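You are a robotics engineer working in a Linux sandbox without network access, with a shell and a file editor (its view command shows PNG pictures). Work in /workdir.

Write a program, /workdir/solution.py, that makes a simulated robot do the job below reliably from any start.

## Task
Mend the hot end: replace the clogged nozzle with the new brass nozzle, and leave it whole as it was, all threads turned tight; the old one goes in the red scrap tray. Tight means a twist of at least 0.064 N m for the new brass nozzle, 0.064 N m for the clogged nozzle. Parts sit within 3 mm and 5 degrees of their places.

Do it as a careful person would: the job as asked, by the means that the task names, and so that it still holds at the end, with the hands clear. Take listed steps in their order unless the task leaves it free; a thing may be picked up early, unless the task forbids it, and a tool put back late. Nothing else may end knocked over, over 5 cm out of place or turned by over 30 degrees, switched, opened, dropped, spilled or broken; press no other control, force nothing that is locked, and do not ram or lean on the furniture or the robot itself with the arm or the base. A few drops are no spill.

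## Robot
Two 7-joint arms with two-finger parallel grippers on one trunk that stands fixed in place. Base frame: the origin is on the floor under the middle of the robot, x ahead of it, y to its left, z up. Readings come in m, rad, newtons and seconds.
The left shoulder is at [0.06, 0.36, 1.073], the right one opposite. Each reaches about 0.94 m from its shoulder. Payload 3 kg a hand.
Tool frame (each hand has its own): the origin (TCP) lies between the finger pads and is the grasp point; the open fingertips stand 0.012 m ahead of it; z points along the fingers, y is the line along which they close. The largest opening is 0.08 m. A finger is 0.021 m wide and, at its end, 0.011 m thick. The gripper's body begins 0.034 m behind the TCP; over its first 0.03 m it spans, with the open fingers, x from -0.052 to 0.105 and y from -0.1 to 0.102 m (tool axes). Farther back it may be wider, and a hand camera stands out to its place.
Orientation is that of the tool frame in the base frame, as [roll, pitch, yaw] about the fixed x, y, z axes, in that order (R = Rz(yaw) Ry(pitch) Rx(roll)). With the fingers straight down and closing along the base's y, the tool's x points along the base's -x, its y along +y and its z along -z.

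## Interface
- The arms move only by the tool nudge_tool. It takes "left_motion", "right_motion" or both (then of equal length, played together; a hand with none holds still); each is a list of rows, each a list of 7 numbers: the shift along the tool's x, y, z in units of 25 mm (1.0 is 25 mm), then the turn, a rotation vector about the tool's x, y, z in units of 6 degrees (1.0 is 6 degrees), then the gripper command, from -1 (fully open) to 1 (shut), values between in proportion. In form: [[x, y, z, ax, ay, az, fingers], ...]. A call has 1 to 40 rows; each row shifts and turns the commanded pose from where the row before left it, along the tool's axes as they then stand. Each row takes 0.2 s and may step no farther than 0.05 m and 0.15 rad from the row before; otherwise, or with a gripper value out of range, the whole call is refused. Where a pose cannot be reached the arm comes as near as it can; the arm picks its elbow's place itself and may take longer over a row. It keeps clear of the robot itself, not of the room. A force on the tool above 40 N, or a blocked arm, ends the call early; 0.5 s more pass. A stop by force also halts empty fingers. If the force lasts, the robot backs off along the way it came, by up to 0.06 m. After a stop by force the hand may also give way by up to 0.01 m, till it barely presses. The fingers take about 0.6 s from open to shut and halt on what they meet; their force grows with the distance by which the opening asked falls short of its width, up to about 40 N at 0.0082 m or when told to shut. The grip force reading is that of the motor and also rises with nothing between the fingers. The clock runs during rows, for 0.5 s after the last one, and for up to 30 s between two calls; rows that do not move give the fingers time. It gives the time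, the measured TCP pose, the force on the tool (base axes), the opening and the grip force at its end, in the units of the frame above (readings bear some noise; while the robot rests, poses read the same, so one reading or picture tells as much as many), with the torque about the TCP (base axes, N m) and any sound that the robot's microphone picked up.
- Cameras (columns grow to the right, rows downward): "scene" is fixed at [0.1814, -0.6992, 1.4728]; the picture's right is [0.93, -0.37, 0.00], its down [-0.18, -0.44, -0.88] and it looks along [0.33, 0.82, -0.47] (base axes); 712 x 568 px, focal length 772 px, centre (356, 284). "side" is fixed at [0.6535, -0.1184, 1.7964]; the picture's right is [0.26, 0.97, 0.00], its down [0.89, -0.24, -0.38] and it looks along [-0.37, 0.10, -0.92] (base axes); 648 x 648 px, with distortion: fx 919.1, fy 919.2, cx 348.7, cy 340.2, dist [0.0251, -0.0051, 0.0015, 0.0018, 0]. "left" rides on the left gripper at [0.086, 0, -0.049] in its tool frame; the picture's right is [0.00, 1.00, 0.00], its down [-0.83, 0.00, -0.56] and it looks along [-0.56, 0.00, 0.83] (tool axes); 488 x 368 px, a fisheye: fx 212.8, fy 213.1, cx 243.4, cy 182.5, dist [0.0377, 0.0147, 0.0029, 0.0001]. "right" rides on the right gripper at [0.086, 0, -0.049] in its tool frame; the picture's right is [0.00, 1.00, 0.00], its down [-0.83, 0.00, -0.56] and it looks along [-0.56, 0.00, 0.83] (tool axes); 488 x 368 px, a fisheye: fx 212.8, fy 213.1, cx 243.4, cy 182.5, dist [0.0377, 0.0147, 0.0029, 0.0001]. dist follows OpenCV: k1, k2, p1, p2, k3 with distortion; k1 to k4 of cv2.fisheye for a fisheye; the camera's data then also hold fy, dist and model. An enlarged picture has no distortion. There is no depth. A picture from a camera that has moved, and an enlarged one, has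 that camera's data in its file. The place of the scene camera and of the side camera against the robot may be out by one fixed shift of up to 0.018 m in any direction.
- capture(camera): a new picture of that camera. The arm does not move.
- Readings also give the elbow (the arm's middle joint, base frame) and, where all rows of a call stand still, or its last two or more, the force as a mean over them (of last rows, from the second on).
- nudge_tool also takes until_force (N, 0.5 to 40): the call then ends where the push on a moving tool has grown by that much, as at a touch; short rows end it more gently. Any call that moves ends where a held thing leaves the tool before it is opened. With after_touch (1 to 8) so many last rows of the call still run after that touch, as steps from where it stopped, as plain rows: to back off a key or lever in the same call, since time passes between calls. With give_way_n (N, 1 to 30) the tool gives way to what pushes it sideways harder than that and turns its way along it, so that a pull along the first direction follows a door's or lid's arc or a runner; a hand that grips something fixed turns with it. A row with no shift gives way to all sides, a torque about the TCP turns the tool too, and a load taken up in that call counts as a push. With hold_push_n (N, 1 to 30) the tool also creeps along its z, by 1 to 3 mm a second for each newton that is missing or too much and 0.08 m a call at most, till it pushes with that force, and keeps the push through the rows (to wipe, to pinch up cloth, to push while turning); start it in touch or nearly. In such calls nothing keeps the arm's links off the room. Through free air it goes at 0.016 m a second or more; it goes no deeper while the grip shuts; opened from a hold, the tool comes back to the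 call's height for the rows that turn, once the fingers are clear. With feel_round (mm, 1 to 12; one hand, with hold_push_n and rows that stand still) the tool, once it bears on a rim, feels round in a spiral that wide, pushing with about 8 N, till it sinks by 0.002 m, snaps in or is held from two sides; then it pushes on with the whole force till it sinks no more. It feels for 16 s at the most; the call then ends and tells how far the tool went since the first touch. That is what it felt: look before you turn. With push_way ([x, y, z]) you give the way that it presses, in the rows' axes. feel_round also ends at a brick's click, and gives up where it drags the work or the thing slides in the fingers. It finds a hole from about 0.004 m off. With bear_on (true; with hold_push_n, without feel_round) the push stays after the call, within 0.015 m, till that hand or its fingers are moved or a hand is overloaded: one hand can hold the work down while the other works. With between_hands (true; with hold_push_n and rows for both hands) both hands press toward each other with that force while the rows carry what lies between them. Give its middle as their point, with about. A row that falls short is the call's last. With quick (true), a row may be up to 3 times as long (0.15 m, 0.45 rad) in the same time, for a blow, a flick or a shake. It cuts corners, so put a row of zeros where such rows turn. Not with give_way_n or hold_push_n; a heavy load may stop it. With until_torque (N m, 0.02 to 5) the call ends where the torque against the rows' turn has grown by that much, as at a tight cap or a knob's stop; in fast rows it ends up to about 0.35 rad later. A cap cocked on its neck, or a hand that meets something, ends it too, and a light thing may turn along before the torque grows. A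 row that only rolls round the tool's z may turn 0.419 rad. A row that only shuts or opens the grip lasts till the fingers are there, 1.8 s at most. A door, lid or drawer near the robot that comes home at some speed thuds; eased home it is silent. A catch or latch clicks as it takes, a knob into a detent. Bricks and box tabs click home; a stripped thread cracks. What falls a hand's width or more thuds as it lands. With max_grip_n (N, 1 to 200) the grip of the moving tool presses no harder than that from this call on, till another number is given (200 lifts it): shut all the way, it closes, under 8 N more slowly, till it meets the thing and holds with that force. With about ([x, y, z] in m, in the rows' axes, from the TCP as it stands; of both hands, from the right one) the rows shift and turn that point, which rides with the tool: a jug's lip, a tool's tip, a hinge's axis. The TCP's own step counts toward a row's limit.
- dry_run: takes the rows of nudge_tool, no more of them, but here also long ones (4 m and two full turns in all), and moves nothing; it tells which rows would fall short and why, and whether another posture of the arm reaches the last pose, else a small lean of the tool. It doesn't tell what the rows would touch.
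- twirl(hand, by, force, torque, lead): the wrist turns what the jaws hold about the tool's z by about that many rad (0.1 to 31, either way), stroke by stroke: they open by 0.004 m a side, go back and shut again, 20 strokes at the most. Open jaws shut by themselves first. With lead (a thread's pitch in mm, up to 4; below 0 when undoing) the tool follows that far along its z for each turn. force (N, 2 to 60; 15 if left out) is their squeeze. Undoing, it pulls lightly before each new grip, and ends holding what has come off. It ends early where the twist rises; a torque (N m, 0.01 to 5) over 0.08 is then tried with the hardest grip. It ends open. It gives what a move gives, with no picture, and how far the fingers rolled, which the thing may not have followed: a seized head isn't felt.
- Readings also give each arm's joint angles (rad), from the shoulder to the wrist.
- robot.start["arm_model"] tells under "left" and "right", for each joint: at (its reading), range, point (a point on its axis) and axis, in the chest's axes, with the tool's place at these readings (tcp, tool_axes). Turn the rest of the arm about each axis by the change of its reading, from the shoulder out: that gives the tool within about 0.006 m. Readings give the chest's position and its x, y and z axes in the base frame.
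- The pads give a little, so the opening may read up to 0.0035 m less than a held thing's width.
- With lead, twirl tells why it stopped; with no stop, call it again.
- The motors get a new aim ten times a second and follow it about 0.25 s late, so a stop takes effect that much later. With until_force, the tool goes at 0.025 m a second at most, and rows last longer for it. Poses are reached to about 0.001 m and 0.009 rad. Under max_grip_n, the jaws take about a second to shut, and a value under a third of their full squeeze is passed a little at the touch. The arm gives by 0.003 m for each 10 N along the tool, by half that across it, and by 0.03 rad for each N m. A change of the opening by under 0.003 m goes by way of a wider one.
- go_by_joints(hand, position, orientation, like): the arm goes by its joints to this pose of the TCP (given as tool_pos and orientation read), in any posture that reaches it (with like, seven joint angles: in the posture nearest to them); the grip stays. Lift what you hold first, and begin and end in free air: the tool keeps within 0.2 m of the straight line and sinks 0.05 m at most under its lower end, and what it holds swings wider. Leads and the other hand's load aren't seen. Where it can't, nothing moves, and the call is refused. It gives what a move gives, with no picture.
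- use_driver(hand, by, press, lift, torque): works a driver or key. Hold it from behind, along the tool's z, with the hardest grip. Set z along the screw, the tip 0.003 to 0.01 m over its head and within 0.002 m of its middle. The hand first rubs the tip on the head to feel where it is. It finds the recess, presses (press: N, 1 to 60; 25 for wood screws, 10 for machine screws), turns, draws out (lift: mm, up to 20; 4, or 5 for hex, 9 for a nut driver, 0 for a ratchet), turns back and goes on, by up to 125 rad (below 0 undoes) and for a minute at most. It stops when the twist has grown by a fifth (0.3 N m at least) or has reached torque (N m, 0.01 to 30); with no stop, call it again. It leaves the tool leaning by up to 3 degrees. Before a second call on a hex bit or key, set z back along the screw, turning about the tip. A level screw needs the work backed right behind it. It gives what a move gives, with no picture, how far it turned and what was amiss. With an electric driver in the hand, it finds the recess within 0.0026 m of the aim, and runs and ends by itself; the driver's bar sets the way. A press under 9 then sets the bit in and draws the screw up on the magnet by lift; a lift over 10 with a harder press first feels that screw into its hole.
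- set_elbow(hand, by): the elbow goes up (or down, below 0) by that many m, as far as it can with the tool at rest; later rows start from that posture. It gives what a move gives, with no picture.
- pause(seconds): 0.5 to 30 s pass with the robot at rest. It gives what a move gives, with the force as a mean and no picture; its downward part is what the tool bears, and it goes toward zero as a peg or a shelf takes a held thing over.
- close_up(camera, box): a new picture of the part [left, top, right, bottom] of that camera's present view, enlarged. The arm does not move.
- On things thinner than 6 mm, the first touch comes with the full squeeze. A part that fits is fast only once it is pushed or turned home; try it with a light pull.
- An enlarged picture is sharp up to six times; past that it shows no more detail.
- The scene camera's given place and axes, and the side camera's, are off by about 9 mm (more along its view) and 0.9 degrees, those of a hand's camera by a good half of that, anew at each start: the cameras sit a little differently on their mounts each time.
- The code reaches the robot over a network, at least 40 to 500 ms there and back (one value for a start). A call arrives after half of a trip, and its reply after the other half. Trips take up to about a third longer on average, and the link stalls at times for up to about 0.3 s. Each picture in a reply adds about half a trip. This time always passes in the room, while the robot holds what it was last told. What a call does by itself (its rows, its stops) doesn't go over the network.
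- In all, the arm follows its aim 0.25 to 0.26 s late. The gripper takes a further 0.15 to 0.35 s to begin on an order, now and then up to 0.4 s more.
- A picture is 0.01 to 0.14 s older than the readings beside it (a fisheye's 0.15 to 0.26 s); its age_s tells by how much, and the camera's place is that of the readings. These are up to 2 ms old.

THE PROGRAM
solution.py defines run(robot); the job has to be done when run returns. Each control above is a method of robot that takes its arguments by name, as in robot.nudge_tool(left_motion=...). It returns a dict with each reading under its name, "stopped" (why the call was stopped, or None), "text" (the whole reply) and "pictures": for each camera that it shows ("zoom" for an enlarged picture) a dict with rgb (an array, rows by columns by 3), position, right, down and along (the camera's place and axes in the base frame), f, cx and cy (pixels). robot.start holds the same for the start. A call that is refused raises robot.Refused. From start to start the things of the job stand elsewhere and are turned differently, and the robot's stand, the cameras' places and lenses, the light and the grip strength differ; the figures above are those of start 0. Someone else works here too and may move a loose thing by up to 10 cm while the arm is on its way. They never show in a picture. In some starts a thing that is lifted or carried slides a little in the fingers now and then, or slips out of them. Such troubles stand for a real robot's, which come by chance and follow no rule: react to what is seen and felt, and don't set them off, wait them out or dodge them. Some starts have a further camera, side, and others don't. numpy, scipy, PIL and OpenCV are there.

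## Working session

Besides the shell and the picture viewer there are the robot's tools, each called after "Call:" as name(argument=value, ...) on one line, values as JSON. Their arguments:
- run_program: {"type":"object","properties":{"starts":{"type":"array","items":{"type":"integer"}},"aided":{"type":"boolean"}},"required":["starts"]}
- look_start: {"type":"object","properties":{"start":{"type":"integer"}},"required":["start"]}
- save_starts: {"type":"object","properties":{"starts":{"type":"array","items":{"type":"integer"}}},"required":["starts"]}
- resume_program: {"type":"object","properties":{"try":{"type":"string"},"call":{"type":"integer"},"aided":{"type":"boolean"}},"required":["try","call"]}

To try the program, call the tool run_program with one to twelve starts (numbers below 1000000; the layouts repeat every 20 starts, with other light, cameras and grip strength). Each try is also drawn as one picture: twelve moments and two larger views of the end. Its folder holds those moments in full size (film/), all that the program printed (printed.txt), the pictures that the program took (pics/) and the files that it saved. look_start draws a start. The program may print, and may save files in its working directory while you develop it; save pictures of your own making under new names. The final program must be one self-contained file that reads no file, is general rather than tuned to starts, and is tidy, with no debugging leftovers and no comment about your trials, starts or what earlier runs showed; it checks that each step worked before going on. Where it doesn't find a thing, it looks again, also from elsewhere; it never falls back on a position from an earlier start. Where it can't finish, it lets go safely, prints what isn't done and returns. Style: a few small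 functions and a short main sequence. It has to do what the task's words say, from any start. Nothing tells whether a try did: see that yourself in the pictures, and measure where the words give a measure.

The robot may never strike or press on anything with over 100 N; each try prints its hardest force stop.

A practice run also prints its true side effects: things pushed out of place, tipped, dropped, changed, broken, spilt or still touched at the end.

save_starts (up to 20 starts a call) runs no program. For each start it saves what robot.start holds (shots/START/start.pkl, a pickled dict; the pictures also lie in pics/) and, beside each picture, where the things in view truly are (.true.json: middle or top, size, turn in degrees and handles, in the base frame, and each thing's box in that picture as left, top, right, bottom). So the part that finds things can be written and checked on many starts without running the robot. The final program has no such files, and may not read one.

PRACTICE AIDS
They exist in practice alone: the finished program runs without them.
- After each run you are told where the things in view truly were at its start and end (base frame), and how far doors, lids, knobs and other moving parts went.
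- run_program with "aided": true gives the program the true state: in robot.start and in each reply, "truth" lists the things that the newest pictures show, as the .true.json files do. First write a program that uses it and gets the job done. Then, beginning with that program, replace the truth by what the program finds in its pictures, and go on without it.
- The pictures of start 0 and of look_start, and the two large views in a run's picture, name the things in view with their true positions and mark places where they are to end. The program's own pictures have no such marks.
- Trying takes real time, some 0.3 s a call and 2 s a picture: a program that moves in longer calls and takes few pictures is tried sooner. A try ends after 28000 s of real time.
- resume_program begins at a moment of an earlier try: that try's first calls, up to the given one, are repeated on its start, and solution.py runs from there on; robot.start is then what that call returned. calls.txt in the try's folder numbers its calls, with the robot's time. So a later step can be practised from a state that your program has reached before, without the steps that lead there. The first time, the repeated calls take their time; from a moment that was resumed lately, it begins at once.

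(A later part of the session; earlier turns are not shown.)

View /workdir/m_scene1.png

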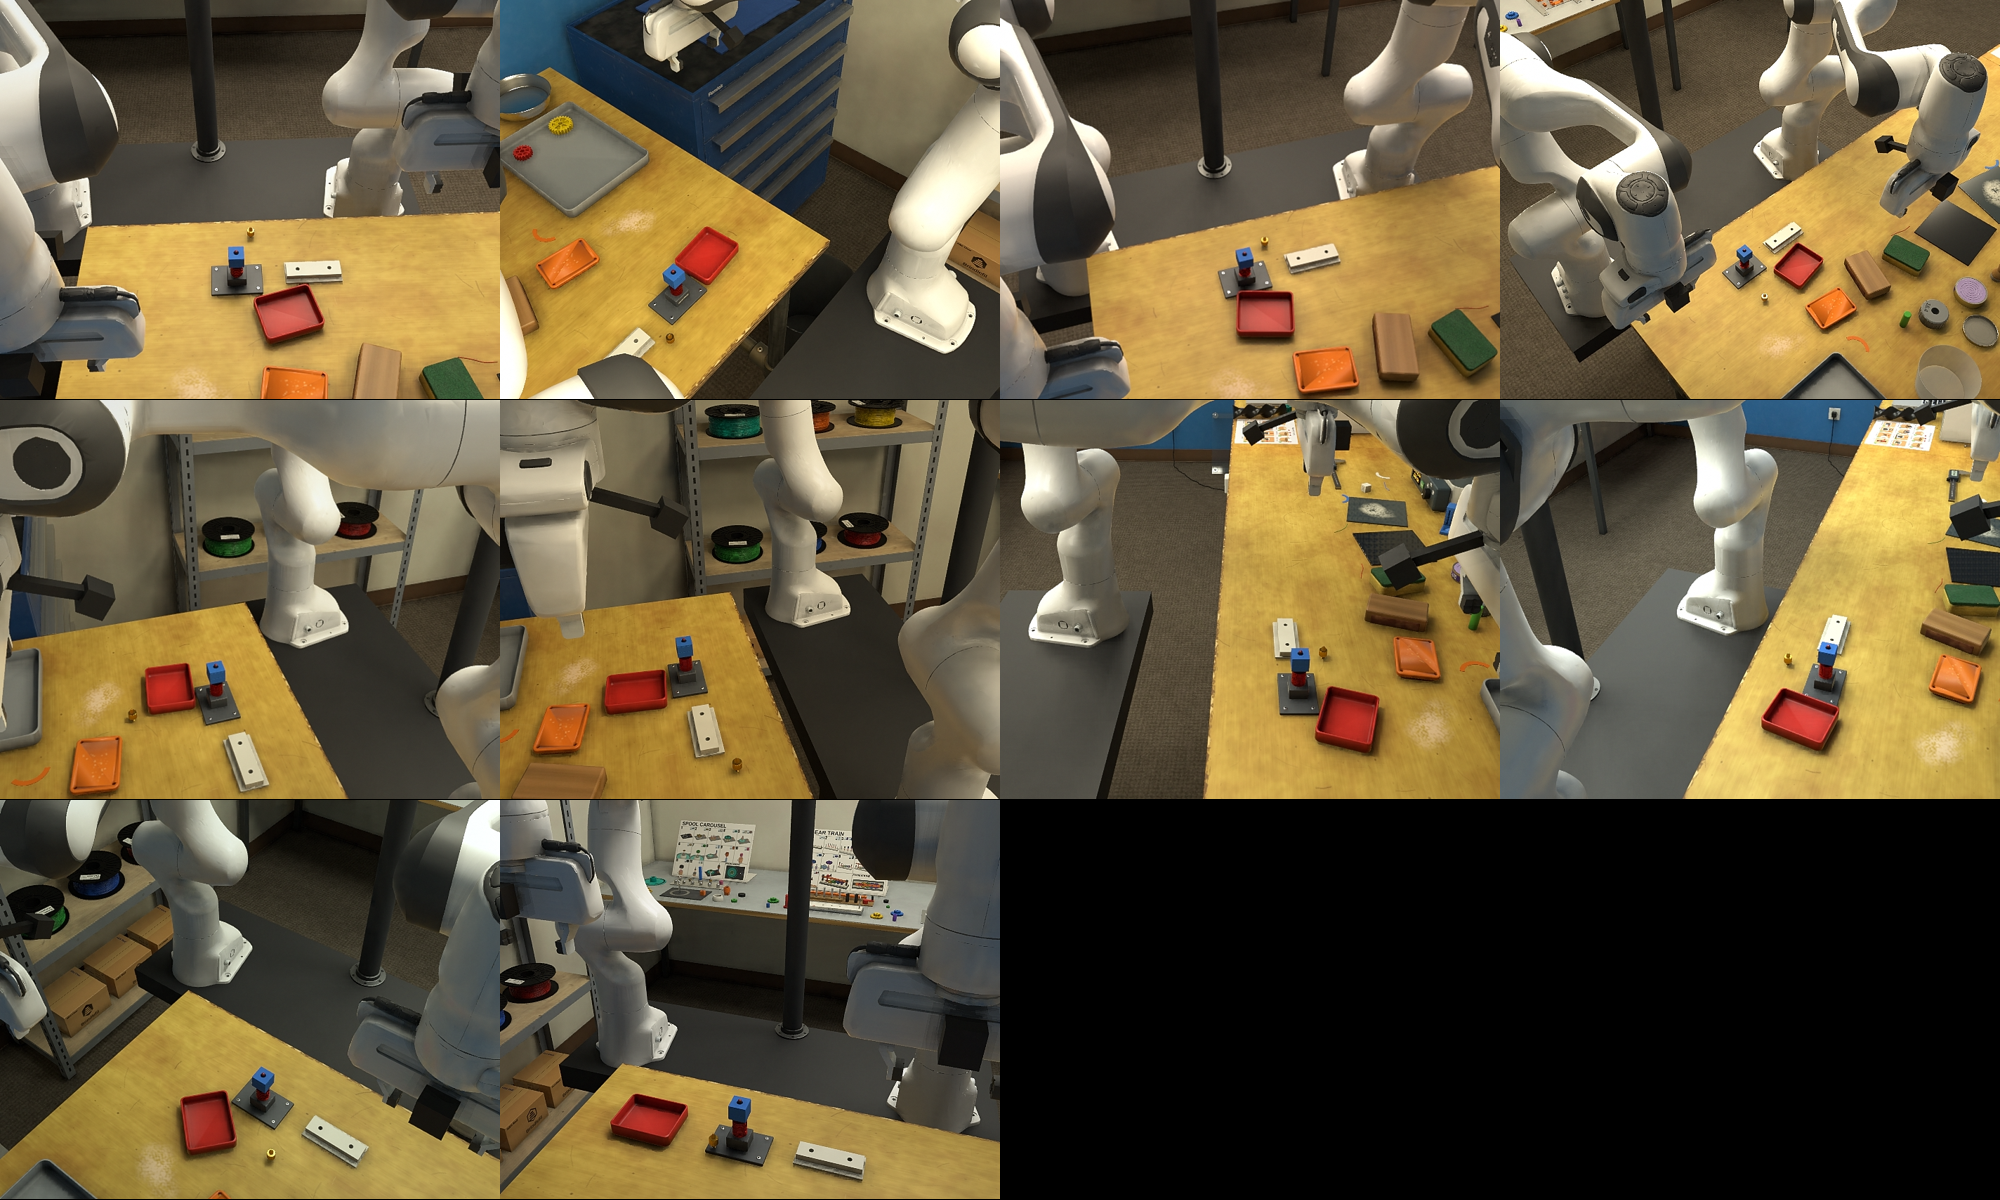

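```bash
mkdir -p /workdir/dev && cd /workdir && cat > dev/base.py <<'EOF'
import numpy as np, cv2, pickle
from scipy.spatial.transform import Rotation as Rot

def down(yaw=0.0, lean=0.0):
    """Fingers down; yaw turns about base z; lean turns about the tool's y."""
    return Rot.from_euler('z', yaw).as_matrix() @ np.diag([-1., 1., -1.]) @ Rot.from_euler('y', lean).as_matrix()

class Arm:
    def __init__(s, robot, hand):
        s.robot, s.hand, s.last, s.grip = robot, hand, robot.start, -1.0
    def note(s, r):
        s.last = r
        return r
    @property
    def pos(s): return np.array(s.last[s.hand+'_tool_pos'])
    @property
    def rot(s): return Rot.from_euler('xyz', s.last[s.hand+'_orientation']).as_matrix()
    @property
    def force(s): return np.array(s.last[s.hand+'_ft_force'])
    @property
    def torque(s): return np.array(s.last[s.hand+'_wrist_torque'])
    @property
    def width(s): return s.last[s.hand+'_gripper_width']
    def rows(s, pos, rot, step=0.04, turn=0.13):
        p0, R0 = s.pos, s.rot
        rv = Rot.from_matrix(R0.T @ rot).as_rotvec()
        n = int(max(1, np.ceil(np.linalg.norm(pos-p0)/step), np.ceil(np.linalg.norm(rv)/turn)))
        out = []
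        for i in range(n):
            R = R0 @ Rot.from_rotvec(rv*i/n).as_matrix()
            out.append([*(R.T @ (pos-p0)/n/0.025), *(rv/n/np.radians(6)), s.grip])
        return [[float(v) for v in r] for r in out]
    def play(s, rows, **kw):
        return s.note(s.robot.nudge_tool(**{s.hand+'_motion': rows}, **kw))
    def move(s, pos, rot=None, step=0.04, **kw):
        rot = s.rot if rot is None else rot
        rows = s.rows(np.array(pos, float), rot, step)
        for i in range(0, len(rows), 40):
            r = s.play(rows[i:i+40], **kw)
        return r
    def still(s, n=3, **kw):
        return s.play([[0,0,0,0,0,0,s.grip]]*n, **kw)
    def opening(s, w, n=4, **kw):
        s.grip = float(np.clip(1-2*w/0.08, -1, 1))
        return s.still(n, **kw)
    def show(s, tag=''):
        r = s.last
        print(tag, 't', r['time'], 'pos', s.pos.round(4), 'ori', r[s.hand+'_orientation'], 'F', s.force, 'T', s.torque, 'w', s.width, 'gf', r[s.hand+'_gripper_force'], 'stop', r['stopped'], 'pics', list(r.get('pictures', {})))
def extra(r):
    ks = ('time:', 'left_', 'right_', 'chest')
    return ' | '.join(l for l in r['text'].split('\n') if not l.startswith(ks))
def truth(r, name):
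    for t in r['truth']['things'] if isinstance(r['truth'], dict) else r['truth']:
        if t['name'] == name: return t
def project(pic, P):
    d = np.atleast_2d(P) - pic['position']
    x, y, z = d @ pic['right'], d @ pic['down'], d @ pic['along']
    f, fy = pic['f'], pic.get('fy', pic['f'])
    if pic.get('model') == 'fisheye':
        r = np.hypot(x, y); th = np.arctan2(r, z); k = pic['dist']
        td = th*(1+k[0]*th**2+k[1]*th**4+k[2]*th**6+k[3]*th**8)
        a, b = x/np.maximum(r,1e-9)*td, y/np.maximum(r,1e-9)*td
    else:
        a, b = x/z, y/z
        if pic.get('model') == 'radial':
            k1,k2,p1,p2,k3 = pic['dist']; r2=a*a+b*b; g=1+k1*r2+k2*r2*r2+k3*r2**3
            a, b = a*g+2*p1*a*b+p2*(r2+2*a*a), b*g+p1*(r2+2*b*b)+2*p2*a*b
    return np.stack([pic['cx']+f*a, pic['cy']+fy*b], -1)
EOF
cat > dev/p1.py <<'EOF'
def zoom(robot, cam, pic, P, half):
    u, v = project(pic, P)[0]
    h, w = pic['rgb'].shape[:2]
    box = [int(max(0,u-half)), int(max(0,v-half)), int(min(w,u+half)), int(min(h,v+half))]
    r = robot.close_up(camera=cam, box=box)
    z = r['pictures']['zoom']
    print('zoom', box, {a:(b.shape if a=='rgb' else b) for a,b in z.items()})
    return z
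def run(robot):
    print(type(robot.start['truth']), robot.start['truth'])
    a = Arm(robot, 'left')
    sock = np.array(truth(robot.start, 'silicone sock')['centre'])
    new = np.array(truth(robot.start, 'new brass nozzle')['centre'])
    a.move(sock+[0,0,0.15], down()); a.show('above'); print(a.last['text']); print(a.last.keys())
    r = robot.capture(camera='left'); print(r['text'])
    a.move(sock+[0,0,0.04], down()); a.show('near')
    p = robot.capture(camera='left')['pictures']['left']
    zoom(robot, 'left', p, sock, 50)
    a.move(sock+[0,0,0.08], down())
    a.move(new+[0,0,0.13], down())
    a.move(new+[0,0,0.04], down()); a.show('new')
    p = robot.capture(camera='left')['pictures']['left']
    zoom(robot, 'left', p, new, 40)
    a.move(new+[0,0,0.25], down())
    for c in ('scene','side'):
        p = robot.capture(camera=c)['pictures'][c]
        zoom(robot, c, p, new, 40)
        zoom(robot, c, p, sock-[0,0,0.03], 60)
EOF
cat dev/base.py dev/p1.py > solution.py
```

```text
(no output)
```

Call:
run_program(starts=[0], aided=true)

```text
start 0: the program ran to its end; ended at 11 s after 17 calls; force stops 0; side effects: none; picture: runs/002_start0/film.png
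truly, at the start (base frame, m): new brass nozzle middle [0.41, -0.084, 0.913], turned -115.0 degrees; silicone sock middle [0.485, 0.01, 0.972], turned -90.0 degrees; clogged nozzle middle [0.485, 0.01, 0.976], turned -90.0 degrees; scrap top [0.485, -0.14, 0.904], turned -90.0 degrees; nozzle holder middle [0.475, 0.145, 0.907], turned -90.0 degrees; red scrap tray middle [0.485, -0.14, 0.911], turned -90.0 degrees; sanding block middle [0.685, 0.215, 0.914], turned -18.0 degrees; printed box cover middle [0.69, 0.09, 0.907], turned -99.0 degrees
truly, at the end (base frame, m): new brass nozzle middle [0.41, -0.084, 0.913], turned -115.0 degrees; silicone sock middle [0.485, 0.01, 0.972], turned -90.0 degrees; clogged nozzle middle [0.485, 0.01, 0.976], turned -90.0 degrees; scrap top [0.485, -0.14, 0.904], turned -90.0 degrees; red scrap tray middle [0.485, -0.14, 0.911], turned -90.0 degrees; nozzle holder middle [0.475, 0.145, 0.907], turned -90.0 degrees; printed box cover middle [0.69, 0.09, 0.907], turned -99.0 degrees
, -0.0001, 1.0]]
dict_keys(['stopped', 'text', 'time', 'left_tool_pos', 'left_orientation', 'left_ft_force', 'left_wrist_torque', 'left_gripper_width', 'left_gripper_force', 'left_joint angles', 'left_elbow', 'right_tool_pos', 'right_orientation', 'right_ft_force', 'right_wrist_torque', 'right_gripper_width', 'right_gripper_force', 'right_joint angles', 'right_elbow', "left joints allow a turn about the tool's z of", 'chest position', 'chest axes', 'truth', 'pictures'])
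taken
near t 3.5 pos [0.4851 0.0083 1.0117] ori [-3.141, 0.0, -3.141] F [-0.2  0.6  0.3] T [ 0.    0.   -0.03] w 0.0801 gf 0.0 stop None pics []
zoom [195, 167, 295, 267] {'position': array([0.4002, 0.0089, 1.0612]), 'right': array([ 2.e-04,  1.e+00, -5.e-04]), 'down': array([8.265e-01, 1.000e-04, 5.629e-01]), 'along': array([ 5.629e-01, -5.000e-04, -8.265e-01]), 'f': 973.4, 'cx': 235.8, 'cy': 73.9, 'age_s': 0.219, 'rgb': (488, 488, 3)}
new t 7.7 pos [ 0.4104 -0.0844  0.9537] ori [-3.141, 0.0, -3.141] F [-0.1  0.2  0.4] T [-0.01  0.01 -0.02] w 0.0801 gf 0.0 stop None pics []
zoom [203, 175, 283, 255] {'position': array([ 0.3251, -0.0838,  1.0035]), 'right': array([-2.e-04,  1.e+00, -4.e-04]), 'down': array([8.266e-01, 4.000e-04, 5.628e-01]), 'along': array([ 5.628e-01, -2.000e-04, -8.266e-01]), 'f': 1241.8, 'cx': 246.3, 'cy': 44.8, 'age_s': 0.232, 'rgb': (488, 488, 3)}
zoom [299, 411, 379, 491] {'position': array([ 0.1814, -0.6992,  1.4728]), 'right': array([ 0.9277, -0.3734,  0.    ]), 'down': array([-0.1765, -0.4385, -0.8812]), 'along': array([ 0.3291,  0.8175, -0.4727]), 'f': 5479.6, 'cx': 476.7, 'cy': -901.7, 'age_s': 0.049, 'rgb': (568, 712, 3)}
zoom [309, 309, 429, 429] {'position': array([ 0.1814, -0.6992,  1.4728]), 'right': array([ 0.9277, -0.3734,  0.    ]), 'down': array([-0.1765, -0.4385, -0.8812]), 'along': array([ 0.3291,  0.8175, -0.4727]), 'f': 3653.0, 'cx': 294.5, 'cy': -118.3, 'age_s': 0.079, 'rgb': (568, 712, 3)}
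zoom [279, 414, 359, 494] {'position': array([ 0.6535, -0.1184,  1.7964]), 'right': array([0.2557, 0.9667, 0.    ]), 'down': array([ 0.8929, -0.2362, -0.3834]), 'along': array([-0.3706,  0.098 , -0.9236]), 'f': 7452.6, 'cx': 564.8, 'cy': -597.5, 'age_s': 0.064, 'rgb': (648, 648, 3)}
zoom [375, 436, 495, 556] {'position': array([ 0.6535, -0.1184,  1.7964]), 'right': array([0.2557, 0.9667, 0.    ]), 'down': array([ 0.8929, -0.2362, -0.3834]), 'along': array([-0.3706,  0.098 , -0.9236]), 'f': 4972.0, 'cx': -141.7, 'cy': -516.7, 'age_s': 0.084, 'rgb': (648, 648, 3)}
```

```bash
cd /workdir; cat runs/002_start0/printed.txt | head -40; ls runs/002_start0 runs/002_start0/pics; cat runs/002_start0/calls.txt | cut -c1-200
cat > dev/mont.py <<'EOF'
import sys
from PIL import Image, ImageDraw
out, cols, size = sys.argv[1], int(sys.argv[2]), int(sys.argv[3])
fs = sys.argv[4:]
ims=[Image.open(f).convert('RGB') for f in fs]
ims=[im.resize((size,int(size*im.height/im.width)), Image.LANCZOS) for im in ims]
h=max(im.height for im in ims)
W=Image.new('RGB',(cols*size,h*((len(fs)+cols-1)//cols)))
for i,(im,f) in enumerate(zip(ims,fs)):
    ImageDraw.Draw(im).text((3,3),'/'.join(f.split('/')[-3:]),fill=(0,255,0))
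    W.paste(im,((i%cols)*size,(i//cols)*h))
W.save(out)
EOF
python3 dev/mont.py m.png 3 600 $(ls runs/002_start0/pics/*.png | grep -v /000_)
```

```text
<class 'list'> [{'name': 'new brass nozzle', 'centre': [0.41, -0.084, 0.913], 'size': [0.014, 0.014, 0.027], 'yaw': -115.0, 'tilt': 0, 'foot_top_z': [0.9, 0.927]}, {'name': 'silicone sock', 'centre': [0.485, 0.01, 0.972], 'size': [0.026, 0.026, 0.024], 'yaw': -90.0, 'tilt': 0, 'foot_top_z': [0.96, 0.984]}, {'name': 'clogged nozzle', 'centre': [0.485, 0.01, 0.976], 'size': [0.014, 0.014, 0.027], 'yaw': -90.0, 'tilt': 0, 'foot_top_z': [0.962, 0.989]}, {'name': 'scrap', 'top': [0.485, -0.14, 0.904], 'size': [0.094, 0.074], 'yaw': -90.0}, {'name': 'nozzle holder', 'centre': [0.475, 0.145, 0.907], 'size': [0.1, 0.044, 0.015], 'yaw': -90.0, 'tilt': 0, 'foot_top_z': [0.9, 0.915]}, {'name': 'red scrap tray', 'centre': [0.485, -0.14, 0.911], 'size': [0.1, 0.08, 0.022], 'yaw': -90.0, 'tilt': 0, 'foot_top_z': [0.9, 0.922]}, {'name': 'sanding block', 'centre': [0.685, 0.215, 0.914], 'size': [0.11, 0.063, 0.029], 'yaw': -18.0, 'tilt': 0, 'foot_top_z': [0.9, 0.929]}, {'name': 'printed box cover', 'centre': [0.69, 0.09, 0.907], 'size': [0.1, 0.07, 0.014], 'yaw': -99.0, 'tilt': 0, 'foot_top_z': [0.9, 0.914]}]
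above t 2.1 pos [0.4855 0.0104 1.1221] ori [3.14, -0.002, -3.141] F [ 1.1 -0.8  0. ] T [0.01 0.02 0.  ] w 0.0801 gf 0.0 stop None pics []
time: 2.1
left_tool_pos: [0.4855, 0.0104, 1.1221]
left_orientation: [3.14, -0.002, -3.141]
left_ft_force: [1.1, -0.8, 0.0]
left_wrist_torque: [0.01, 0.02, 0.0]
left_gripper_width: 0.0801
left_gripper_force: 0.0
left_joint angles: [0.349, -0.026, 0.335, 1.963, 0.009, 1.203, 0.681]
left_elbow: [0.114, 0.3102, 1.3908]
right_tool_pos: [0.5797, -0.3059, 1.2181]
right_orientation: [-3.141, 0.0, 3.141]
right_ft_force: [-0.2, -0.1, -1.2]
right_wrist_torque: [0.03, 0.03, -0.02]
right_gripper_width: 0.0799
right_gripper_force: 0.0
right_joint angles: [0.073, -0.124, 0.03, 1.834, 0.003, 1.431, 0.101]
right_elbow: [0.1013, -0.3586, 1.3972]
left joints allow a turn about the tool's z of: [4.189, -1.396]
chest position: [0.0002, -0.0001, 1.073]
chest axes: [[1.0, -0.0001, -0.0001], [0.0001, 1.0, 0.0001], [0.0001, -0.0001, 1.0]]
dict_keys(['stopped', 'text', 'time', 'left_tool_pos', 'left_orientation', 'left_ft_force', 'left_wrist_torque', 'left_gripper_width', 'left_gripper_force', 'left_joint angles', 'left_elbow', 'right_tool_pos', 'right_orientation', 'right_ft_force', 'right_wrist_torque', 'right_gripper_width', 'right_gripper_force', 'right_joint angles', 'right_elbow', "left joints allow a turn about the tool's z of", 'chest position', 'chest axes', 'truth', 'pictures'])
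taken
near t 3.5 pos [0.4851 0.0083 1.0117] ori [-3.141, 0.0, -3.141] F [-0.2  0.6  0.3] T [ 0.    0.   -0.03] w 0.0801 gf 0.0 stop None pics []
zoom [195, 167, 295, 267] {'position': array([0.4002, 0.0089, 1.0612]), 'right': array([ 2.e-04,  1.e+00, -5.e-04]), 'down': array([8.265e-01, 1.000e-04, 5.629e-01]), 'along': array([ 5.629e-01, -5.000e-04, -8.265e-01]), 'f': 973.4, 'cx': 235.8, 'cy': 73.9, 'age_s': 0.219, 'rgb': (488, 488, 3)}
new t 7.7 pos [ 0.4104 -0.0844  0.9537] ori [-3.141, 0.0, -3.141] F [-0.1  0.2  0.4] T [-0.01  0.01 -0.02] w 0.0801 gf 0.0 stop None pics []
zoom [203, 175, 283, 255] {'position': array([ 0.3251, -0.0838,  1.0035]), 'right': array([-2.e-04,  1.e+00, -4.e-04]), 'down': array([8.266e-01, 4.000e-04, 5.628e-01]), 'along': array([ 5.628e-01, -2.000e-04, -8.266e-01]), 'f': 1241.8, 'cx': 246.3, 'cy': 44.8, 'age_s': 0.232, 'rgb': (488, 488, 3)}
zoom [299, 411, 379, 491] {'position': array([ 0.1814, -0.6992,  1.4728]), 'right': array([ 0.9277, -0.3734,  0.    ]), 'down': array([-0.1765, -0.4385, -0.8812]), 'along': array([ 0.3291,  0.8175, -0.4727]), 'f': 5479.6, 'cx': 476.7, 'cy': -901.7, 'age_s': 0.049, 'rgb': (568, 712, 3)}
zoom [309, 309, 429, 429] {'position': array([ 0.1814, -0.6992,  1.4728]), 'right': array([ 0.9277, -0.3734,  0.    ]), 'down': array([-0.1765, -0.4385, -0.8812]), 'along': array([ 0.3291,  0.8175, -0.4727]), 'f': 3653.0, 'cx': 294.5, 'cy': -118.3, 'age_s': 0.079, 'rgb': (568, 712, 3)}
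zoom [279, 414, 359, 494] {'position': array([ 0.6535, -0.1184,  1.7964]), 'right': array([0.2557, 0.9667, 0.    ]), 'down': array([ 0.8929, -0.2362, -0.3834]), 'along': array([-0.3706,  0.098 , -0.9236]), 'f': 7452.6, 'cx': 564.8, 'cy': -597.5, 'age_s': 0.064, 'rgb': (648, 648, 3)}
zoom [375, 436, 495, 556] {'position': array([ 0.6535, -0.1184,  1.7964]), 'right': array([0.2557, 0.9667, 0.    ]), 'down': array([ 0.8929, -0.2362, -0.3834]), 'along': array([-0.3706,  0.098 , -0.9236]), 'f': 4972.0, 'cx': -141.7, 'cy': -516.7, 'age_s': 0.084, 'rgb': (648, 648, 3)}
runs/002_start0:
calls.txt
film
film.png
pics
printed.txt
solution.py

runs/002_start0/pics:
000_left.json
000_left.png
000_right.json
000_right.png
000_scene.json
000_scene.png
000_side.json
000_side.png
002_left.json
002_left.png
004_left.json
004_left.png
005_zoom.json
005_zoom.png
010_left.json
010_left.png
011_zoom.json
011_zoom.png
013_scene.json
013_scene.png
014_zoom.json
014_zoom.png
015_zoom.json
015_zoom.png
016_side.json
016_side.png
017_zoom.json
017_zoom.png
018_zoom.json
018_zoom.png
1 2.1 s nudge_tool
2 2.2 s capture
3 3.5 s nudge_tool
4 3.6 s capture
5 3.9 s close_up
6 5.0 s nudge_tool
7 6.4 s nudge_tool
8 7.7 s nudge_tool
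9 7.8 s capture
10 8.0 s close_up
11 10.0 s nudge_tool
12 10.2 s capture
13 10.4 s close_up
14 10.7 s close_up
15 10.9 s capture
16 11.1 s close_up
17 11.3 s close_up
```

View /workdir/m.png

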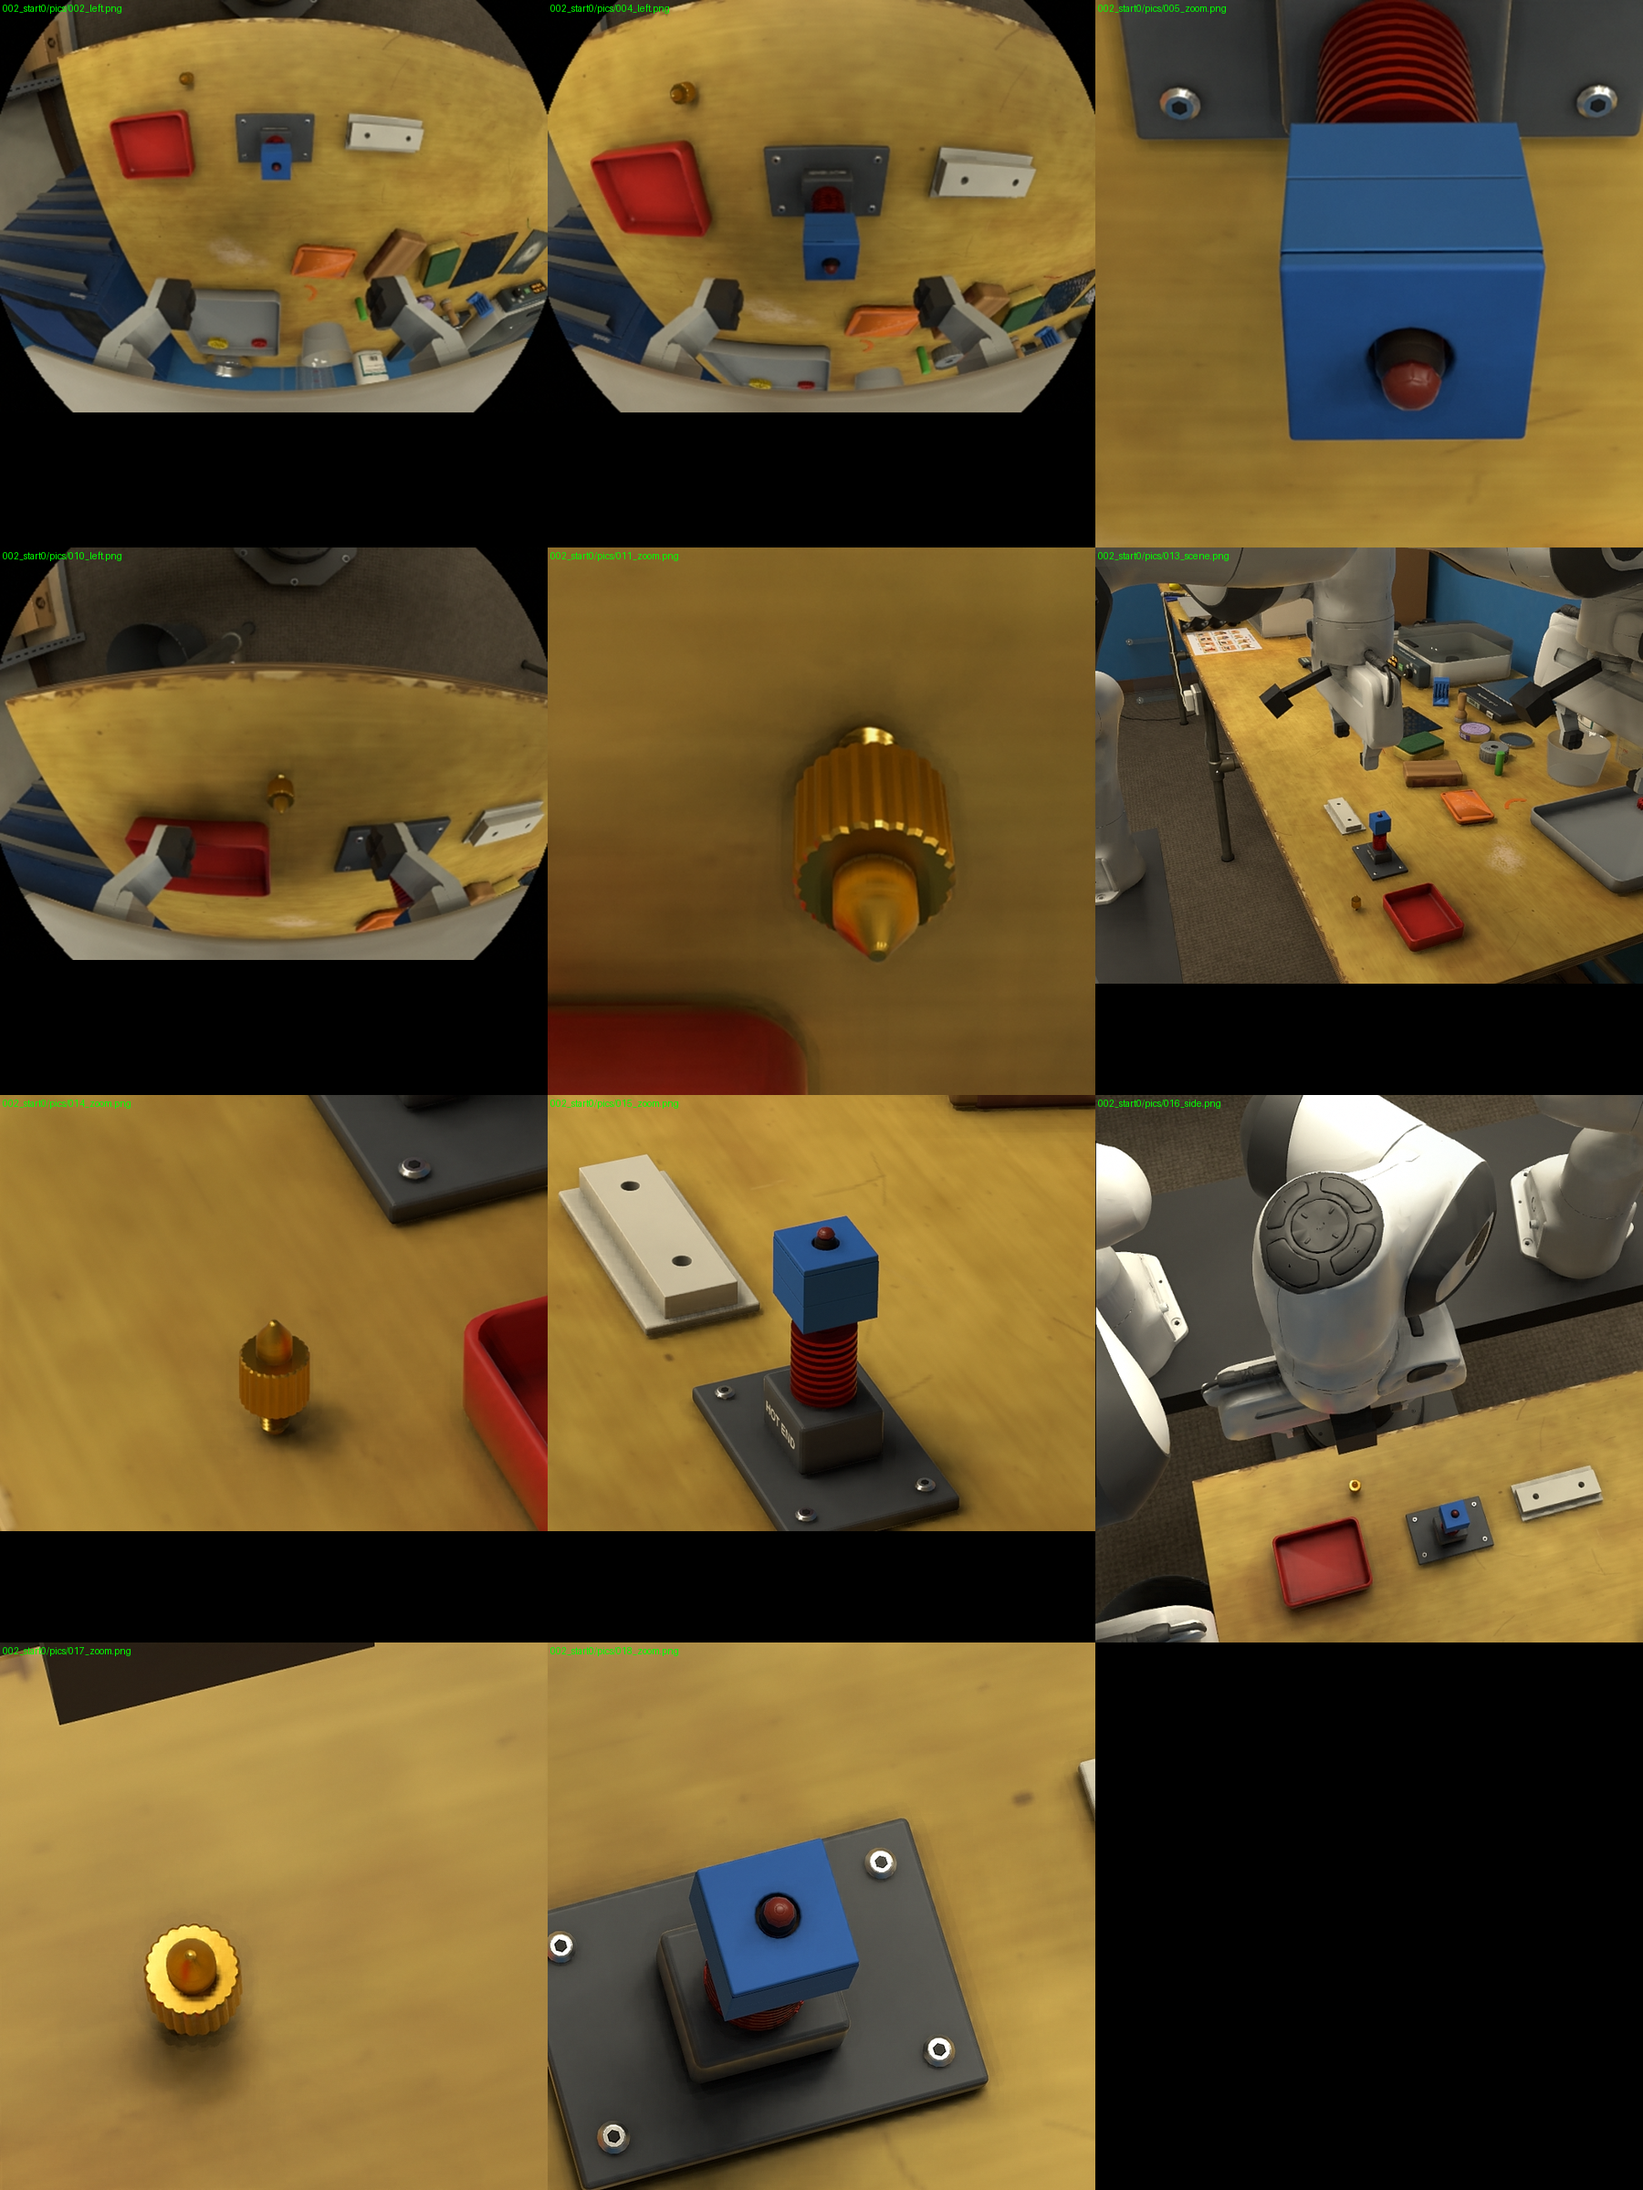

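```bash
cd /workdir && cat >> dev/base.py <<'EOF'
def zoom(robot, cam, P, half, pic=None):
    pic = pic or robot.capture(camera=cam)['pictures'][cam]
    u, v = project(pic, np.array(P))[0]
    h, w = pic['rgb'].shape[:2]
    box = [int(max(0,u-half)), int(max(0,v-half)), int(min(w,u+half)), int(min(h,v+half))]
    r = robot.close_up(camera=cam, box=box)
    return r
def tell(r, *names):
    for n in names:
        t = truth(r, n)
        print('    truth', n, t and {k: v for k, v in t.items() if k not in ('name', 'size')})
def goto(a, pos, rot=None, **kw):
    a.move(pos, rot, **kw)
    for _ in range(3):
        if np.linalg.norm(a.pos-pos) < 0.0003: break
        a.move(pos, rot)
EOF
cat > dev/p2.py <<'EOF'
def run(robot):
    a = Arm(robot, 'left')
    SC = robot.start['pictures']['scene']
    sock = np.array(truth(robot.start, 'silicone sock')['centre'])
    new = np.array(truth(robot.start, 'new brass nozzle')['centre'])
    H = np.array([sock[0], sock[1], 0])
    a.opening(0.045)
    a.move(H+[0,0,1.05], down()); a.show('above')
    for i in range(3):
        a.move(H+[0,0,1.0], down()); a.show('near')
    for i in range(3):
        a.move(H+[0,0,0.978], down()); a.show('at')
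    a.opening(0.0, 8, max_grip_n=15); a.show('grip'); print(extra(a.last))
    for i in range(10):
        a.play([[0,0,-0.002/0.025,0,0,0,a.grip]]+[[0,0,0,0,0,0,a.grip]]*3); a.show('pull'); print(extra(a.last))
    r = zoom(robot, 'scene', sock, 40, SC); tell(r, 'silicone sock')
    a.move(H+[0,0,1.04], down()); a.show('up')
    r = zoom(robot, 'scene', sock, 30, SC); tell(r, 'silicone sock')
    r = zoom(robot, 'left', a.pos, 50); tell(r, 'silicone sock')
    P = H+[0.09,0.0,0]
    a.move(P+[0,0,1.04], down()); a.move(P+[0,0,0.93], down())
    a.move(P+[0,0,0.91], down(), until_force=3); a.show('down'); print(extra(a.last))
    a.opening(0.045); a.show('open')
    a.move(P+[0,0,1.04], down())
    a.move(H+[0,0,1.01], down())
    r = zoom(robot, 'left', sock, 40); tell(r, 'silicone sock')
    a.opening(0.03)
    goto(a, H+[0,0,0.983], down()); a.show('at nozzle')
    r = zoom(robot, 'scene', sock, 30, SC)
    a.opening(0.0, 8, max_grip_n=200); a.show('grip'); print(extra(a.last))
EOF
cat dev/base.py dev/p2.py > solution.py
```

```text
(no output)
```

Call:
run_program(starts=[0], aided=true)

```text
start 0: the program ran to its end; ended at 48 s after 39 calls; force stops 1, the hardest at 40 N; side effects: he clogged is still touched; picture: runs/003_start0/film.png
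truly, at the start (base frame, m): new brass nozzle middle [0.41, -0.084, 0.913], turned -115.0 degrees; silicone sock middle [0.485, 0.01, 0.972], turned -90.0 degrees; clogged nozzle middle [0.485, 0.01, 0.976], turned -90.0 degrees; scrap top [0.485, -0.14, 0.904], turned -90.0 degrees; nozzle holder middle [0.475, 0.145, 0.907], turned -90.0 degrees; red scrap tray middle [0.485, -0.14, 0.911], turned -90.0 degrees; sanding block middle [0.685, 0.215, 0.914], turned -18.0 degrees; printed box cover middle [0.69, 0.09, 0.907], turned -99.0 degrees
truly, at the end (base frame, m): new brass nozzle middle [0.41, -0.084, 0.913], turned -115.0 degrees; silicone sock middle [0.573, 0.01, 0.912], turned -90.0 degrees; clogged nozzle middle [0.485, 0.01, 0.976], turned -90.0 degrees; scrap top [0.485, -0.14, 0.904], turned -90.0 degrees; nozzle holder middle [0.475, 0.145, 0.907], turned -90.0 degrees; red scrap tray middle [0.485, -0.14, 0.911], turned -90.0 degrees; printed box cover middle [0.69, 0.09, 0.907], turned -99.0 degrees; sanding block middle [0.685, 0.215, 0.914], turned -18.0 degrees; peeled brim middle [0.785, 0.076, 0.9], turned 40.0 degrees; printed test pin middle [0.82, 0.185, 0.925], turned -90.0 degrees; sponge middle [0.71, 0.325, 0.916]; filament end middle [0.649, 0.385, 0.901], turned -90.0 degrees; printed fit gauge middle [0.85, 0.25, 0.914], turned -70.0 degrees; sample tray middle [0.91, -0.09, 0.914], turned -90.0 degrees
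f: [4.363, -1.222]
pull t 23.9 pos [0.4845 0.0091 0.9916] ori [-3.141, 0.0, 3.14] F [-0.4  0.1  0.3] T [ 0.01 -0.04  0.  ] w 0.0256 gf 12.0 stop None pics []
left joints allow a turn about the tool's z of: [4.363, -1.222]
pull t 25.3 pos [0.4842 0.0093 0.9936] ori [-3.141, 0.0, 3.14] F [0.6 0.5 0.4] T [-0.01  0.   -0.02] w 0.0256 gf 11.6 stop None pics []
left joints allow a turn about the tool's z of: [4.363, -1.222]
pull t 26.8 pos [0.4845 0.0092 0.9954] ori [-3.141, 0.0, 3.14] F [ 0.5  0.6 -0.4] T [-0.01 -0.01 -0.01] w 0.0256 gf 11.7 stop None pics []
left joints allow a turn about the tool's z of: [4.363, -1.222]
pull t 28.2 pos [0.4844 0.0089 0.9976] ori [-3.141, 0.0, 3.14] F [0.2 0.4 0.1] T [0.05 0.01 0.05] w 0.0256 gf 11.8 stop None pics []
left joints allow a turn about the tool's z of: [4.363, -1.222]
    truth silicone sock {'centre': [0.484, 0.009, 0.992], 'yaw': -90.0, 'tilt': 0, 'foot_top_z': [0.98, 1.004]}
up t 29.5 pos [0.4855 0.0101 1.0397] ori [-3.141, -0.002, 3.14] F [-0.2  0.4 -0.8] T [-0.01  0.01  0.  ] w 0.0256 gf 11.8 stop None pics []
    truth silicone sock {'centre': [0.485, 0.01, 1.034], 'yaw': -90.0, 'tilt': 0, 'foot_top_z': [1.022, 1.046]}
    truth silicone sock {'centre': [0.485, 0.01, 1.034], 'yaw': -90.0, 'tilt': 0, 'foot_top_z': [1.022, 1.046]}
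down t 33.9 pos [0.5731 0.0101 0.9351] ori [3.138, -0.007, -3.138] F [-0.1  0.1  0.1] T [-0.01  0.03  0.  ] w 0.0256 gf 11.8 stop stopped in row 1 (left hand): the force on the tool changed by as much as was asked; the commanded pose now lies on the row's line, as far along as the tool got pics []
left joints allow a turn about the tool's z of: [4.887, -1.571] | stops so far: 1, the hardest at 40 N | stopped in row 1 (left hand): the force on the tool changed by as much as was asked; the commanded pose now lies on the row's line, as far along as the tool got
open t 35.7 pos [0.5736 0.0102 0.9355] ori [3.138, -0.005, -3.138] F [-3.  -1.7  0.9] T [ 0.01 -0.05  0.03] w 0.0447 gf 0.1 stop None pics []
    truth silicone sock {'centre': [0.573, 0.01, 0.912], 'yaw': -90.0, 'tilt': 0, 'foot_top_z': [0.9, 0.924]}
at nozzle t 44.6 pos [0.4848 0.0101 0.9829] ori [3.141, -0.003, 3.138] F [0.5 0.4 0. ] T [ 0.   -0.05  0.  ] w 0.0297 gf 0.0 stop None pics []
grip t 47.6 pos [0.4849 0.01   0.9829] ori [3.133, 0.0, 3.138] F [-0.3 -1.5  0.1] T [-0.01  0.03  0.03] w 0.0123 gf 39.8 stop None pics []
left joints allow a turn about the tool's z of: [4.363, -1.222] | stops so far: 1, the hardest at 40 N
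```

```bash
cd /workdir; grep -v '^left joints allow a turn about the tool.s z of: [^|]*$' runs/003_start0/printed.txt | cut -c1-260; python3 dev/mont.py m.png 3 560 $(ls runs/003_start0/pics/*zoom.png)
```

```text
above t 3.9 pos [0.4849 0.01   1.0503] ori [3.14, 0.0, 3.14] F [ 0.7 -0.4 -0.7] T [-0.05  0.01  0.  ] w 0.045 gf 0.1 stop None pics []
near t 4.9 pos [0.4852 0.0102 1.0005] ori [-3.141, 0.0, 3.14] F [ 0.6 -0.1  1.7] T [ 0.   -0.04 -0.02] w 0.045 gf 0.1 stop None pics []
near t 5.8 pos [0.485  0.0102 0.9993] ori [-3.141, 0.0, -3.141] F [ 0.2  1.1 -0.4] T [-0.01  0.    0.  ] w 0.045 gf 0.0 stop None pics []
near t 6.6 pos [0.485  0.0101 0.9994] ori [-3.141, 0.0, -3.141] F [0.4 0.1 0. ] T [ 0.   -0.02  0.01] w 0.045 gf 0.1 stop None pics []
at t 7.5 pos [0.4853 0.0101 0.979 ] ori [-3.141, 0.0, -3.141] F [-0.1  0.3  0.3] T [-0.02  0.01 -0.02] w 0.045 gf 0.0 stop None pics []
at t 8.3 pos [0.4849 0.0102 0.9779] ori [-3.141, 0.0, -3.141] F [0.5 0.2 0.3] T [ 0.02 -0.03  0.01] w 0.045 gf 0.1 stop None pics []
at t 9.2 pos [0.485  0.0102 0.978 ] ori [-3.141, 0.0, -3.141] F [-0.9 -0.1  0.2] T [-0.04  0.02 -0.02] w 0.045 gf 0.1 stop None pics []
grip t 13.2 pos [0.485  0.0102 0.978 ] ori [-3.141, 0.0, -3.141] F [-0.3 -0.4 -0.3] T [ 0.02 -0.04  0.  ] w 0.0256 gf 12.2 stop None pics []
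pull t 15.2 pos [0.4851 0.0101 0.9799] ori [-3.141, 0.0, -3.141] F [ 0.4 -0.6  1.1] T [0.03 0.03 0.02] w 0.0256 gf 12.3 stop None pics []
left joints allow a turn about the tool's z of: [4.363, -1.222] | heard: pop
pull t 16.7 pos [0.4849 0.0097 0.9818] ori [-3.141, 0.0, -3.141] F [0.1 0.2 0.1] T [ 0.01 -0.03  0.01] w 0.0256 gf 12.3 stop None pics []
pull t 18.1 pos [0.4848 0.0096 0.9838] ori [-3.141, 0.0, -3.141] F [ 0.2 -0.9 -0.1] T [ 0.01 -0.02 -0.01] w 0.0256 gf 11.8 stop None pics []
pull t 19.6 pos [0.4848 0.0096 0.986 ] ori [-3.141, 0.0, -3.141] F [ 0.  -0.1  0.1] T [0.04 0.02 0.  ] w 0.0256 gf 12.4 stop None pics []
pull t 21.0 pos [0.4846 0.0093 0.9874] ori [-3.141, 0.0, -3.141] F [1.7 1.6 0.1] T [0.   0.01 0.02] w 0.0256 gf 12.2 stop None pics []
pull t 22.4 pos [0.4845 0.0093 0.9892] ori [-3.141, 0.0, -3.141] F [ 0.  -0.8 -0.3] T [-0.01 -0.02 -0.01] w 0.0256 gf 11.8 stop None pics []
pull t 23.9 pos [0.4845 0.0091 0.9916] ori [-3.141, 0.0, 3.14] F [-0.4  0.1  0.3] T [ 0.01 -0.04  0.  ] w 0.0256 gf 12.0 stop None pics []
pull t 25.3 pos [0.4842 0.0093 0.9936] ori [-3.141, 0.0, 3.14] F [0.6 0.5 0.4] T [-0.01  0.   -0.02] w 0.0256 gf 11.6 stop None pics []
pull t 26.8 pos [0.4845 0.0092 0.9954] ori [-3.141, 0.0, 3.14] F [ 0.5  0.6 -0.4] T [-0.01 -0.01 -0.01] w 0.0256 gf 11.7 stop None pics []
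pull t 28.2 pos [0.4844 0.0089 0.9976] ori [-3.141, 0.0, 3.14] F [0.2 0.4 0.1] T [0.05 0.01 0.05] w 0.0256 gf 11.8 stop None pics []
    truth silicone sock {'centre': [0.484, 0.009, 0.992], 'yaw': -90.0, 'tilt': 0, 'foot_top_z': [0.98, 1.004]}
up t 29.5 pos [0.4855 0.0101 1.0397] ori [-3.141, -0.002, 3.14] F [-0.2  0.4 -0.8] T [-0.01  0.01  0.  ] w 0.0256 gf 11.8 stop None pics []
    truth silicone sock {'centre': [0.485, 0.01, 1.034], 'yaw': -90.0, 'tilt': 0, 'foot_top_z': [1.022, 1.046]}
    truth silicone sock {'centre': [0.485, 0.01, 1.034], 'yaw': -90.0, 'tilt': 0, 'foot_top_z': [1.022, 1.046]}
down t 33.9 pos [0.5731 0.0101 0.9351] ori [3.138, -0.007, -3.138] F [-0.1  0.1  0.1] T [-0.01  0.03  0.  ] w 0.0256 gf 11.8 stop stopped in row 1 (left hand): the force on the tool changed by as much as was asked; the commanded pose now lies on the row's line
left joints allow a turn about the tool's z of: [4.887, -1.571] | stops so far: 1, the hardest at 40 N | stopped in row 1 (left hand): the force on the tool changed by as much as was asked; the commanded pose now lies on the row's line, as far along as the too
open t 35.7 pos [0.5736 0.0102 0.9355] ori [3.138, -0.005, -3.138] F [-3.  -1.7  0.9] T [ 0.01 -0.05  0.03] w 0.0447 gf 0.1 stop None pics []
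    truth silicone sock {'centre': [0.573, 0.01, 0.912], 'yaw': -90.0, 'tilt': 0, 'foot_top_z': [0.9, 0.924]}
at nozzle t 44.6 pos [0.4848 0.0101 0.9829] ori [3.141, -0.003, 3.138] F [0.5 0.4 0. ] T [ 0.   -0.05  0.  ] w 0.0297 gf 0.0 stop None pics []
grip t 47.6 pos [0.4849 0.01   0.9829] ori [3.133, 0.0, 3.138] F [-0.3 -1.5  0.1] T [-0.01  0.03  0.03] w 0.0123 gf 39.8 stop None pics []
left joints allow a turn about the tool's z of: [4.363, -1.222] | stops so far: 1, the hardest at 40 N
```

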